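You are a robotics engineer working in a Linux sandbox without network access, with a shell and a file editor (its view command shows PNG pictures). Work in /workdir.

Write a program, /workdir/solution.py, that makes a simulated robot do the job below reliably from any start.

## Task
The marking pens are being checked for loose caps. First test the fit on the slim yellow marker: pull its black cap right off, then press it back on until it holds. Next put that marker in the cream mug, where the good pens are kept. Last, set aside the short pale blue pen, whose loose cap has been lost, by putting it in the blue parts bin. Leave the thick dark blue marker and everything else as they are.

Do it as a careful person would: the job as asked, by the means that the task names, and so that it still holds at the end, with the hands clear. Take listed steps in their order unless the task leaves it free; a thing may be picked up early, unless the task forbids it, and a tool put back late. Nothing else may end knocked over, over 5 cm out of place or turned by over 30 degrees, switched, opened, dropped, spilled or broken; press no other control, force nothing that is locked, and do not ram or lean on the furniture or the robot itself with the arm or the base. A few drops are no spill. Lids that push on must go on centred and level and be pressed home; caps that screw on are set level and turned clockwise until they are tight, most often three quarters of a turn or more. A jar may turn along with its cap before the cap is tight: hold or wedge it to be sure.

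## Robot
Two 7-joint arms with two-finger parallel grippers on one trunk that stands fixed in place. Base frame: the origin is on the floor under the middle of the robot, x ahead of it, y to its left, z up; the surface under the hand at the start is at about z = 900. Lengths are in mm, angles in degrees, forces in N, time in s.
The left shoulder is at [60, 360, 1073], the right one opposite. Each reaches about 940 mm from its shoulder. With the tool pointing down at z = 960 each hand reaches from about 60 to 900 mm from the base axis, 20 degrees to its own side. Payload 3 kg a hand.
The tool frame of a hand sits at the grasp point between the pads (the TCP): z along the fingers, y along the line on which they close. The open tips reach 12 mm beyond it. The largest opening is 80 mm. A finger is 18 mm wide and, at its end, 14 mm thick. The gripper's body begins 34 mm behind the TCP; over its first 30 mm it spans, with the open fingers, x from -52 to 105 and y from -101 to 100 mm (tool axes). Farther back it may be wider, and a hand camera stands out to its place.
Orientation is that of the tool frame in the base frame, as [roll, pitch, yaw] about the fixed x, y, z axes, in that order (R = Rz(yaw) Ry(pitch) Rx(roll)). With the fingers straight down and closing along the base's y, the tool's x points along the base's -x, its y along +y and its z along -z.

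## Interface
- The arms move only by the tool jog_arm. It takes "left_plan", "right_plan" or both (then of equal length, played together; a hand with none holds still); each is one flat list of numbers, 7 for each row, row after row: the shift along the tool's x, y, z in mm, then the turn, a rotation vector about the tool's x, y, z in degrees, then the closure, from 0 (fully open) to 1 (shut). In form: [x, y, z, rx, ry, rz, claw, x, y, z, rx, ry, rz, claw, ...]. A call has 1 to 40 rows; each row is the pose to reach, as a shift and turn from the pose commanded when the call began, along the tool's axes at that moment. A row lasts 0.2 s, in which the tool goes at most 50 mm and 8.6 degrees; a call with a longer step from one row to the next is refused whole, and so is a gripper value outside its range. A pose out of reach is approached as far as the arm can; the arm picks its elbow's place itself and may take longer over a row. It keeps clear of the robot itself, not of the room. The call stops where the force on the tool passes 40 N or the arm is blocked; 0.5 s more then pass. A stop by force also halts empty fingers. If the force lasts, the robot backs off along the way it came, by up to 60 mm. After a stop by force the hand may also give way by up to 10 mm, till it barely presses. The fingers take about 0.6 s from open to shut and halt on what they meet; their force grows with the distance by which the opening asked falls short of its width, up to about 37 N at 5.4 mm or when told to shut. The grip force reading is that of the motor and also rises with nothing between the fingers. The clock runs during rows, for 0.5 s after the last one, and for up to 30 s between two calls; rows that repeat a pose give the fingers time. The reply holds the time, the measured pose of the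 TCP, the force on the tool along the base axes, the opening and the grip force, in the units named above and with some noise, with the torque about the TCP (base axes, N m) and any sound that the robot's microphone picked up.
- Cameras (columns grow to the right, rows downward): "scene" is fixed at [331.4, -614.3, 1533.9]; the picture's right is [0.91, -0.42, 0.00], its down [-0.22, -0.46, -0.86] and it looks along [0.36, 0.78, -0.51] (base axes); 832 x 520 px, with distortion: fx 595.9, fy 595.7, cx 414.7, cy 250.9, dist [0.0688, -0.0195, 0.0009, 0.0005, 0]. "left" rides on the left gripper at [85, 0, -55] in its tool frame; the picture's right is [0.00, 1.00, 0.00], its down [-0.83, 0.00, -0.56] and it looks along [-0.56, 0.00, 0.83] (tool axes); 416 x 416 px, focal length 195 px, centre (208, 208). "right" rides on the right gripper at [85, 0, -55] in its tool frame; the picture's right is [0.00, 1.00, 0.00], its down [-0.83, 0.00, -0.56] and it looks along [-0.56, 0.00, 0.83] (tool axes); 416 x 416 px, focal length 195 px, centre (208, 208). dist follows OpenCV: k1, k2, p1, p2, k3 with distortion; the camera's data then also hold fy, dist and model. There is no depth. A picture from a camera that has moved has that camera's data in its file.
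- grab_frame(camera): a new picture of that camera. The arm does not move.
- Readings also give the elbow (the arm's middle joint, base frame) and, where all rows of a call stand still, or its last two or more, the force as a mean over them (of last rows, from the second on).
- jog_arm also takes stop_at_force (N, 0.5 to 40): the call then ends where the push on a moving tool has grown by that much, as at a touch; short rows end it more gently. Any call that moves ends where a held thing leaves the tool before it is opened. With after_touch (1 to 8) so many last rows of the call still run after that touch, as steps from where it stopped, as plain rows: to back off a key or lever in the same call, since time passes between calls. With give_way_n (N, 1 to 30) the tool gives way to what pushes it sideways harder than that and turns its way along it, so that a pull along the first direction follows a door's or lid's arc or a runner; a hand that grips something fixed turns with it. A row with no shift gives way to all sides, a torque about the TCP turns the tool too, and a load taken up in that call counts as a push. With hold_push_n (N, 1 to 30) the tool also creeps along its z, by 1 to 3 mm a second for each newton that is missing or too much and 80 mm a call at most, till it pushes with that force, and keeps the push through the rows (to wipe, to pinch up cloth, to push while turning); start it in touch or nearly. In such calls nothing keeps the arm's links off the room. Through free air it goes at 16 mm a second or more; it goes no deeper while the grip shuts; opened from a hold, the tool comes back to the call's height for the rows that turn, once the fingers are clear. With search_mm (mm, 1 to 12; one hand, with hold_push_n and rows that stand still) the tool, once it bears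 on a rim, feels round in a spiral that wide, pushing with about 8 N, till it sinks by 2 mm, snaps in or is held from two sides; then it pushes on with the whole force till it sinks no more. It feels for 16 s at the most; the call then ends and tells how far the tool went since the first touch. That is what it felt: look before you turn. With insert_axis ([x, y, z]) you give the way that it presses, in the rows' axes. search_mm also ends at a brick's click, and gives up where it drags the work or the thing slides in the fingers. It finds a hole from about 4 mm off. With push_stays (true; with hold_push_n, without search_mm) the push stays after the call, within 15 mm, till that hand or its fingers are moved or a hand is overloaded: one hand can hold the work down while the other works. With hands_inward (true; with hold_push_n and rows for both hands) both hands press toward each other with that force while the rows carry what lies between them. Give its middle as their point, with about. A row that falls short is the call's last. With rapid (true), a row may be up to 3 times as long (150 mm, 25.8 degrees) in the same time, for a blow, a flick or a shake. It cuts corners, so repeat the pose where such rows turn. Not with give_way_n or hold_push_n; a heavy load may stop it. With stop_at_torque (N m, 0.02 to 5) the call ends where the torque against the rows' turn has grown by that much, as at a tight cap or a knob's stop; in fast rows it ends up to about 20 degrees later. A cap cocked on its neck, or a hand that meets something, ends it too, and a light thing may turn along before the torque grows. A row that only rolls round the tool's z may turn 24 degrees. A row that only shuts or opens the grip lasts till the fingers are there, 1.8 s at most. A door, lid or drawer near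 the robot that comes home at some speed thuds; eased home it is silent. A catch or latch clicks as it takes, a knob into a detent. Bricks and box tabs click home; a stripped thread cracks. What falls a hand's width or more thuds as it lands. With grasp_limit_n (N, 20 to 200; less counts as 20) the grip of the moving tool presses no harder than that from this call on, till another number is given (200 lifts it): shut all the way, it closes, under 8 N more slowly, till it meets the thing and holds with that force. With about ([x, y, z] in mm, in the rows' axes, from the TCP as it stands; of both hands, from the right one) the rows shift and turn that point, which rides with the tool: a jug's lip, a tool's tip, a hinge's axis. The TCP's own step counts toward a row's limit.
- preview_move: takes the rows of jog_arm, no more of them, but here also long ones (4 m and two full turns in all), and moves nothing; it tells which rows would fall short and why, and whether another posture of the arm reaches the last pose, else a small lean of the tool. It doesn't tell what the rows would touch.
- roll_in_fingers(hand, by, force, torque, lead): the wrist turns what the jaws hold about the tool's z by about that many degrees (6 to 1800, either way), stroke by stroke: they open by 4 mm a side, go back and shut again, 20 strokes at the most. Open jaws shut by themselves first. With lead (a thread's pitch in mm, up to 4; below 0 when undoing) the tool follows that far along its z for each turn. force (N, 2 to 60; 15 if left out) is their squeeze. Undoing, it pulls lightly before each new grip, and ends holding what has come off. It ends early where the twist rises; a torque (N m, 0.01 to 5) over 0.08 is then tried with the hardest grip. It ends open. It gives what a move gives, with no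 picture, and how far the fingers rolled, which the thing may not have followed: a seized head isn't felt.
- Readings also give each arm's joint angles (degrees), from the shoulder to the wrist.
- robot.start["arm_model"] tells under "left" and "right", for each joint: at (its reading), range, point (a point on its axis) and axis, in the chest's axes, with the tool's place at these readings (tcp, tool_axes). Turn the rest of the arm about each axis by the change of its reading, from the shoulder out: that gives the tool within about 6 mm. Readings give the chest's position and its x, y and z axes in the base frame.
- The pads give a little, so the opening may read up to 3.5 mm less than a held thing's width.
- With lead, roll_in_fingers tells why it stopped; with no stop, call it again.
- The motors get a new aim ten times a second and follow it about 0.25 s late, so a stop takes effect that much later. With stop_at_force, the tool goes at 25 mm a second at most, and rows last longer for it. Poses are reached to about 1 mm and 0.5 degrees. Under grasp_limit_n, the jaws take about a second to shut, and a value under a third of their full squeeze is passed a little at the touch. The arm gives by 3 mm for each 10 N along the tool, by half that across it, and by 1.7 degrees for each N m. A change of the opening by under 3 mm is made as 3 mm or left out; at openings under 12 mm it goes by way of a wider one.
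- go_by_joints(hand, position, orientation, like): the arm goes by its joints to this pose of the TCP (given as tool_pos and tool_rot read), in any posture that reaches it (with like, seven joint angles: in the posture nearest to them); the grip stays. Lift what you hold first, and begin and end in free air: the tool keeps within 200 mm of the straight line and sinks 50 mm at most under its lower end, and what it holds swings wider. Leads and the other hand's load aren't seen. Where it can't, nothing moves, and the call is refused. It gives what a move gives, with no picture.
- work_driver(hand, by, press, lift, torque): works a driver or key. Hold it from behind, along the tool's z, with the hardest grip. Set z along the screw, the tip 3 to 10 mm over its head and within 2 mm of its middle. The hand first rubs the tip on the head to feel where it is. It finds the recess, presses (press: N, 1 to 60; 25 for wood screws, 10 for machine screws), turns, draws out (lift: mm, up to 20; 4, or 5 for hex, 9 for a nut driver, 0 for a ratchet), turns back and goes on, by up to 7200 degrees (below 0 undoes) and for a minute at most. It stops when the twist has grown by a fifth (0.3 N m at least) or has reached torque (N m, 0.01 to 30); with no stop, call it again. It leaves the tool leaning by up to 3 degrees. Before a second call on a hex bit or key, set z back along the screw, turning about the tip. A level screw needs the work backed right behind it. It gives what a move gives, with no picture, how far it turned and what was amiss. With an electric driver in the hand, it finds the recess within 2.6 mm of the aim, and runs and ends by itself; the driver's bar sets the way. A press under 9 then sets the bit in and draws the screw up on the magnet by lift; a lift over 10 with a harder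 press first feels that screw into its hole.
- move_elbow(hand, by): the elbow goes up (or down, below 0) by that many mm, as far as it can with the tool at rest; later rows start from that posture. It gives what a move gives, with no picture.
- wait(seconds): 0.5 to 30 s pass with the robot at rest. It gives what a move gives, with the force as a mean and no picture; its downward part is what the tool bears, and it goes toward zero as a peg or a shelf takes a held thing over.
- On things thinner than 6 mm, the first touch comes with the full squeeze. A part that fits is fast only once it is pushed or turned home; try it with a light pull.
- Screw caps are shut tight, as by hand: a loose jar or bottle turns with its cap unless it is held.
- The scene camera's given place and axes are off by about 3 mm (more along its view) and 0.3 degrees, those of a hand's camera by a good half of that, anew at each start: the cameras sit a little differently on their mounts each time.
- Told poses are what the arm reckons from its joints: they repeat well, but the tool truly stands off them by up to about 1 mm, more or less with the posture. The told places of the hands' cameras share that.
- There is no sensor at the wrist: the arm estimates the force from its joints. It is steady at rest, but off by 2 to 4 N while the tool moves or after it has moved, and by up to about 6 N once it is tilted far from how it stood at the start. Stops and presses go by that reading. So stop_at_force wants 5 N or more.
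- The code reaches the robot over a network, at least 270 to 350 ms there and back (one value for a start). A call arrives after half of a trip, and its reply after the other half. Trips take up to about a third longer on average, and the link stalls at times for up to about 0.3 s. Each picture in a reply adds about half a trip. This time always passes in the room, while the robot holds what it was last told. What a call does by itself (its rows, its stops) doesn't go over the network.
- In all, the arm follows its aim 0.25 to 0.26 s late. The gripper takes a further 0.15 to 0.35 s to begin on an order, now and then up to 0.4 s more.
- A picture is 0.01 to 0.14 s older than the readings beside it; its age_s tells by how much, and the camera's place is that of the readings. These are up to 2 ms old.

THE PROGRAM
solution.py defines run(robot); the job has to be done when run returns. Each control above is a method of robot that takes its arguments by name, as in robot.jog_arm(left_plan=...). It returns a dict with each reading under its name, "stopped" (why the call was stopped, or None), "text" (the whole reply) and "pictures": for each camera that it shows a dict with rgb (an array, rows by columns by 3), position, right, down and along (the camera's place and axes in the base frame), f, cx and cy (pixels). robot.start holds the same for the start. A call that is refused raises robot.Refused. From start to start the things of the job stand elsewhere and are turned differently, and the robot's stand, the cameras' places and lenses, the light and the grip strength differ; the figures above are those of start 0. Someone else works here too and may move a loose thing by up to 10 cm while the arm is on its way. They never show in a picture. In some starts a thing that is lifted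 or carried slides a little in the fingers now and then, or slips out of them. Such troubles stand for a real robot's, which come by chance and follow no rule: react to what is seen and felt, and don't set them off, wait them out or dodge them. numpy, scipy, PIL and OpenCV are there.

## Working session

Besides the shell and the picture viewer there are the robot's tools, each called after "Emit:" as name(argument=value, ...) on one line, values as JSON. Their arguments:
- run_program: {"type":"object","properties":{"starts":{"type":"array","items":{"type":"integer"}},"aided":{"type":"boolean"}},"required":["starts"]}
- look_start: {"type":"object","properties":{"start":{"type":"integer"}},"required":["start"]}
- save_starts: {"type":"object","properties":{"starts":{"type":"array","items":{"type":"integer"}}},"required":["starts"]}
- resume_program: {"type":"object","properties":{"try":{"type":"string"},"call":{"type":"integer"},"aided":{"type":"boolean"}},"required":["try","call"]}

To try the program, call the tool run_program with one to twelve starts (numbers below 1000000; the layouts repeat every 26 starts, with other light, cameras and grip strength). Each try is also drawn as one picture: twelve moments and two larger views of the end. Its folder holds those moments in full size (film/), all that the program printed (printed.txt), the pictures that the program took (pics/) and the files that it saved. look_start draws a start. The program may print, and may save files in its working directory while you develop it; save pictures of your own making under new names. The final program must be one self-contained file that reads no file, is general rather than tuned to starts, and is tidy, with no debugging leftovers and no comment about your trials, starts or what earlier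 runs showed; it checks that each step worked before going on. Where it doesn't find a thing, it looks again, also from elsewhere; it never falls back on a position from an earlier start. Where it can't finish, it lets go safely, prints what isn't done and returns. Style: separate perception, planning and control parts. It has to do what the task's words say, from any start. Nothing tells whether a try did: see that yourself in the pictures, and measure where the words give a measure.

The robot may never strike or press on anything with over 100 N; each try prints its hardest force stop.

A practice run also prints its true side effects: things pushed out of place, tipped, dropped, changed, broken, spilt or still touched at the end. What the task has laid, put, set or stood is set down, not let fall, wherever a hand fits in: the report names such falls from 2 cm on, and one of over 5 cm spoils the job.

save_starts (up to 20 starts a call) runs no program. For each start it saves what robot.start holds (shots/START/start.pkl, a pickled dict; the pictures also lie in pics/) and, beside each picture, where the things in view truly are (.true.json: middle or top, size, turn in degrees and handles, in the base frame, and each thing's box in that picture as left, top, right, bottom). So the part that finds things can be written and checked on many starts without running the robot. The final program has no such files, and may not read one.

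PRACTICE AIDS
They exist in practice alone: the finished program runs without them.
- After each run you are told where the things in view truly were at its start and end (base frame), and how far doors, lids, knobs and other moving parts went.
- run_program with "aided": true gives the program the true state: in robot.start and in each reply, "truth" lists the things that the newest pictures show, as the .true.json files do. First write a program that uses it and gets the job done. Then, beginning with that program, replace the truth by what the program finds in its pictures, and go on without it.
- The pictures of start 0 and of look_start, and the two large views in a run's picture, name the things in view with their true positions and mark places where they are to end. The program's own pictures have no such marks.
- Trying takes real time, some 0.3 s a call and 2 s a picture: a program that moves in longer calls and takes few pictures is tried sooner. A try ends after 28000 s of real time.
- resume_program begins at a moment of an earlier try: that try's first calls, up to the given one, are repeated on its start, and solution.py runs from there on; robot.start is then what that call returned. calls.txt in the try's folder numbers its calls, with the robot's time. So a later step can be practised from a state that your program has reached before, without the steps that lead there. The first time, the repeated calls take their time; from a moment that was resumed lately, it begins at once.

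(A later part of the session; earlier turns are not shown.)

View /workdir/dev/z.png

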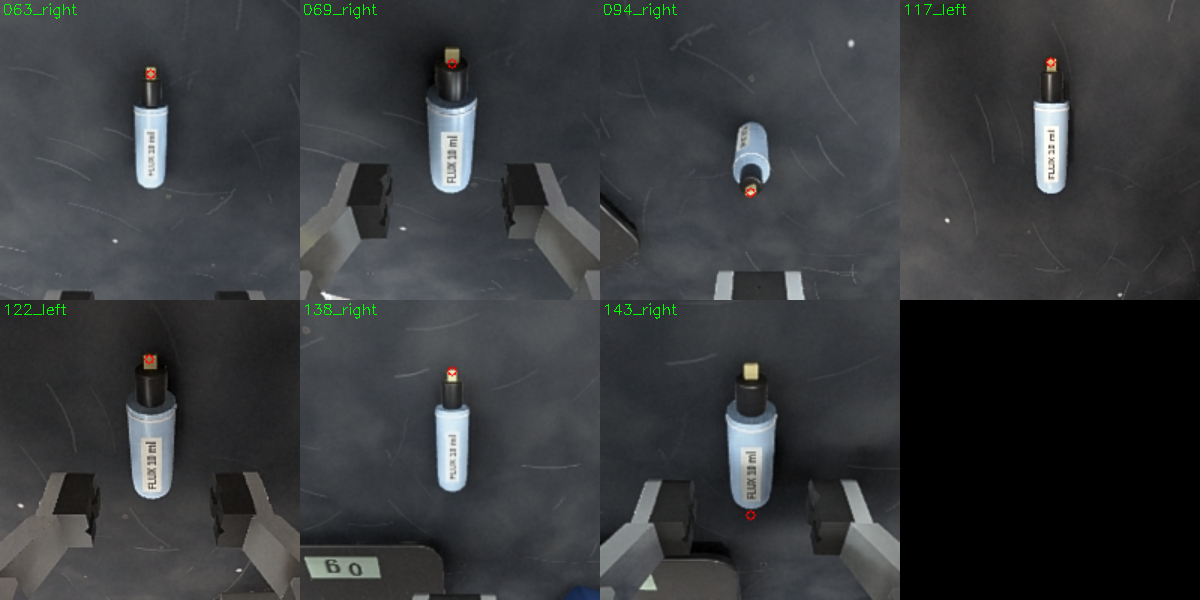

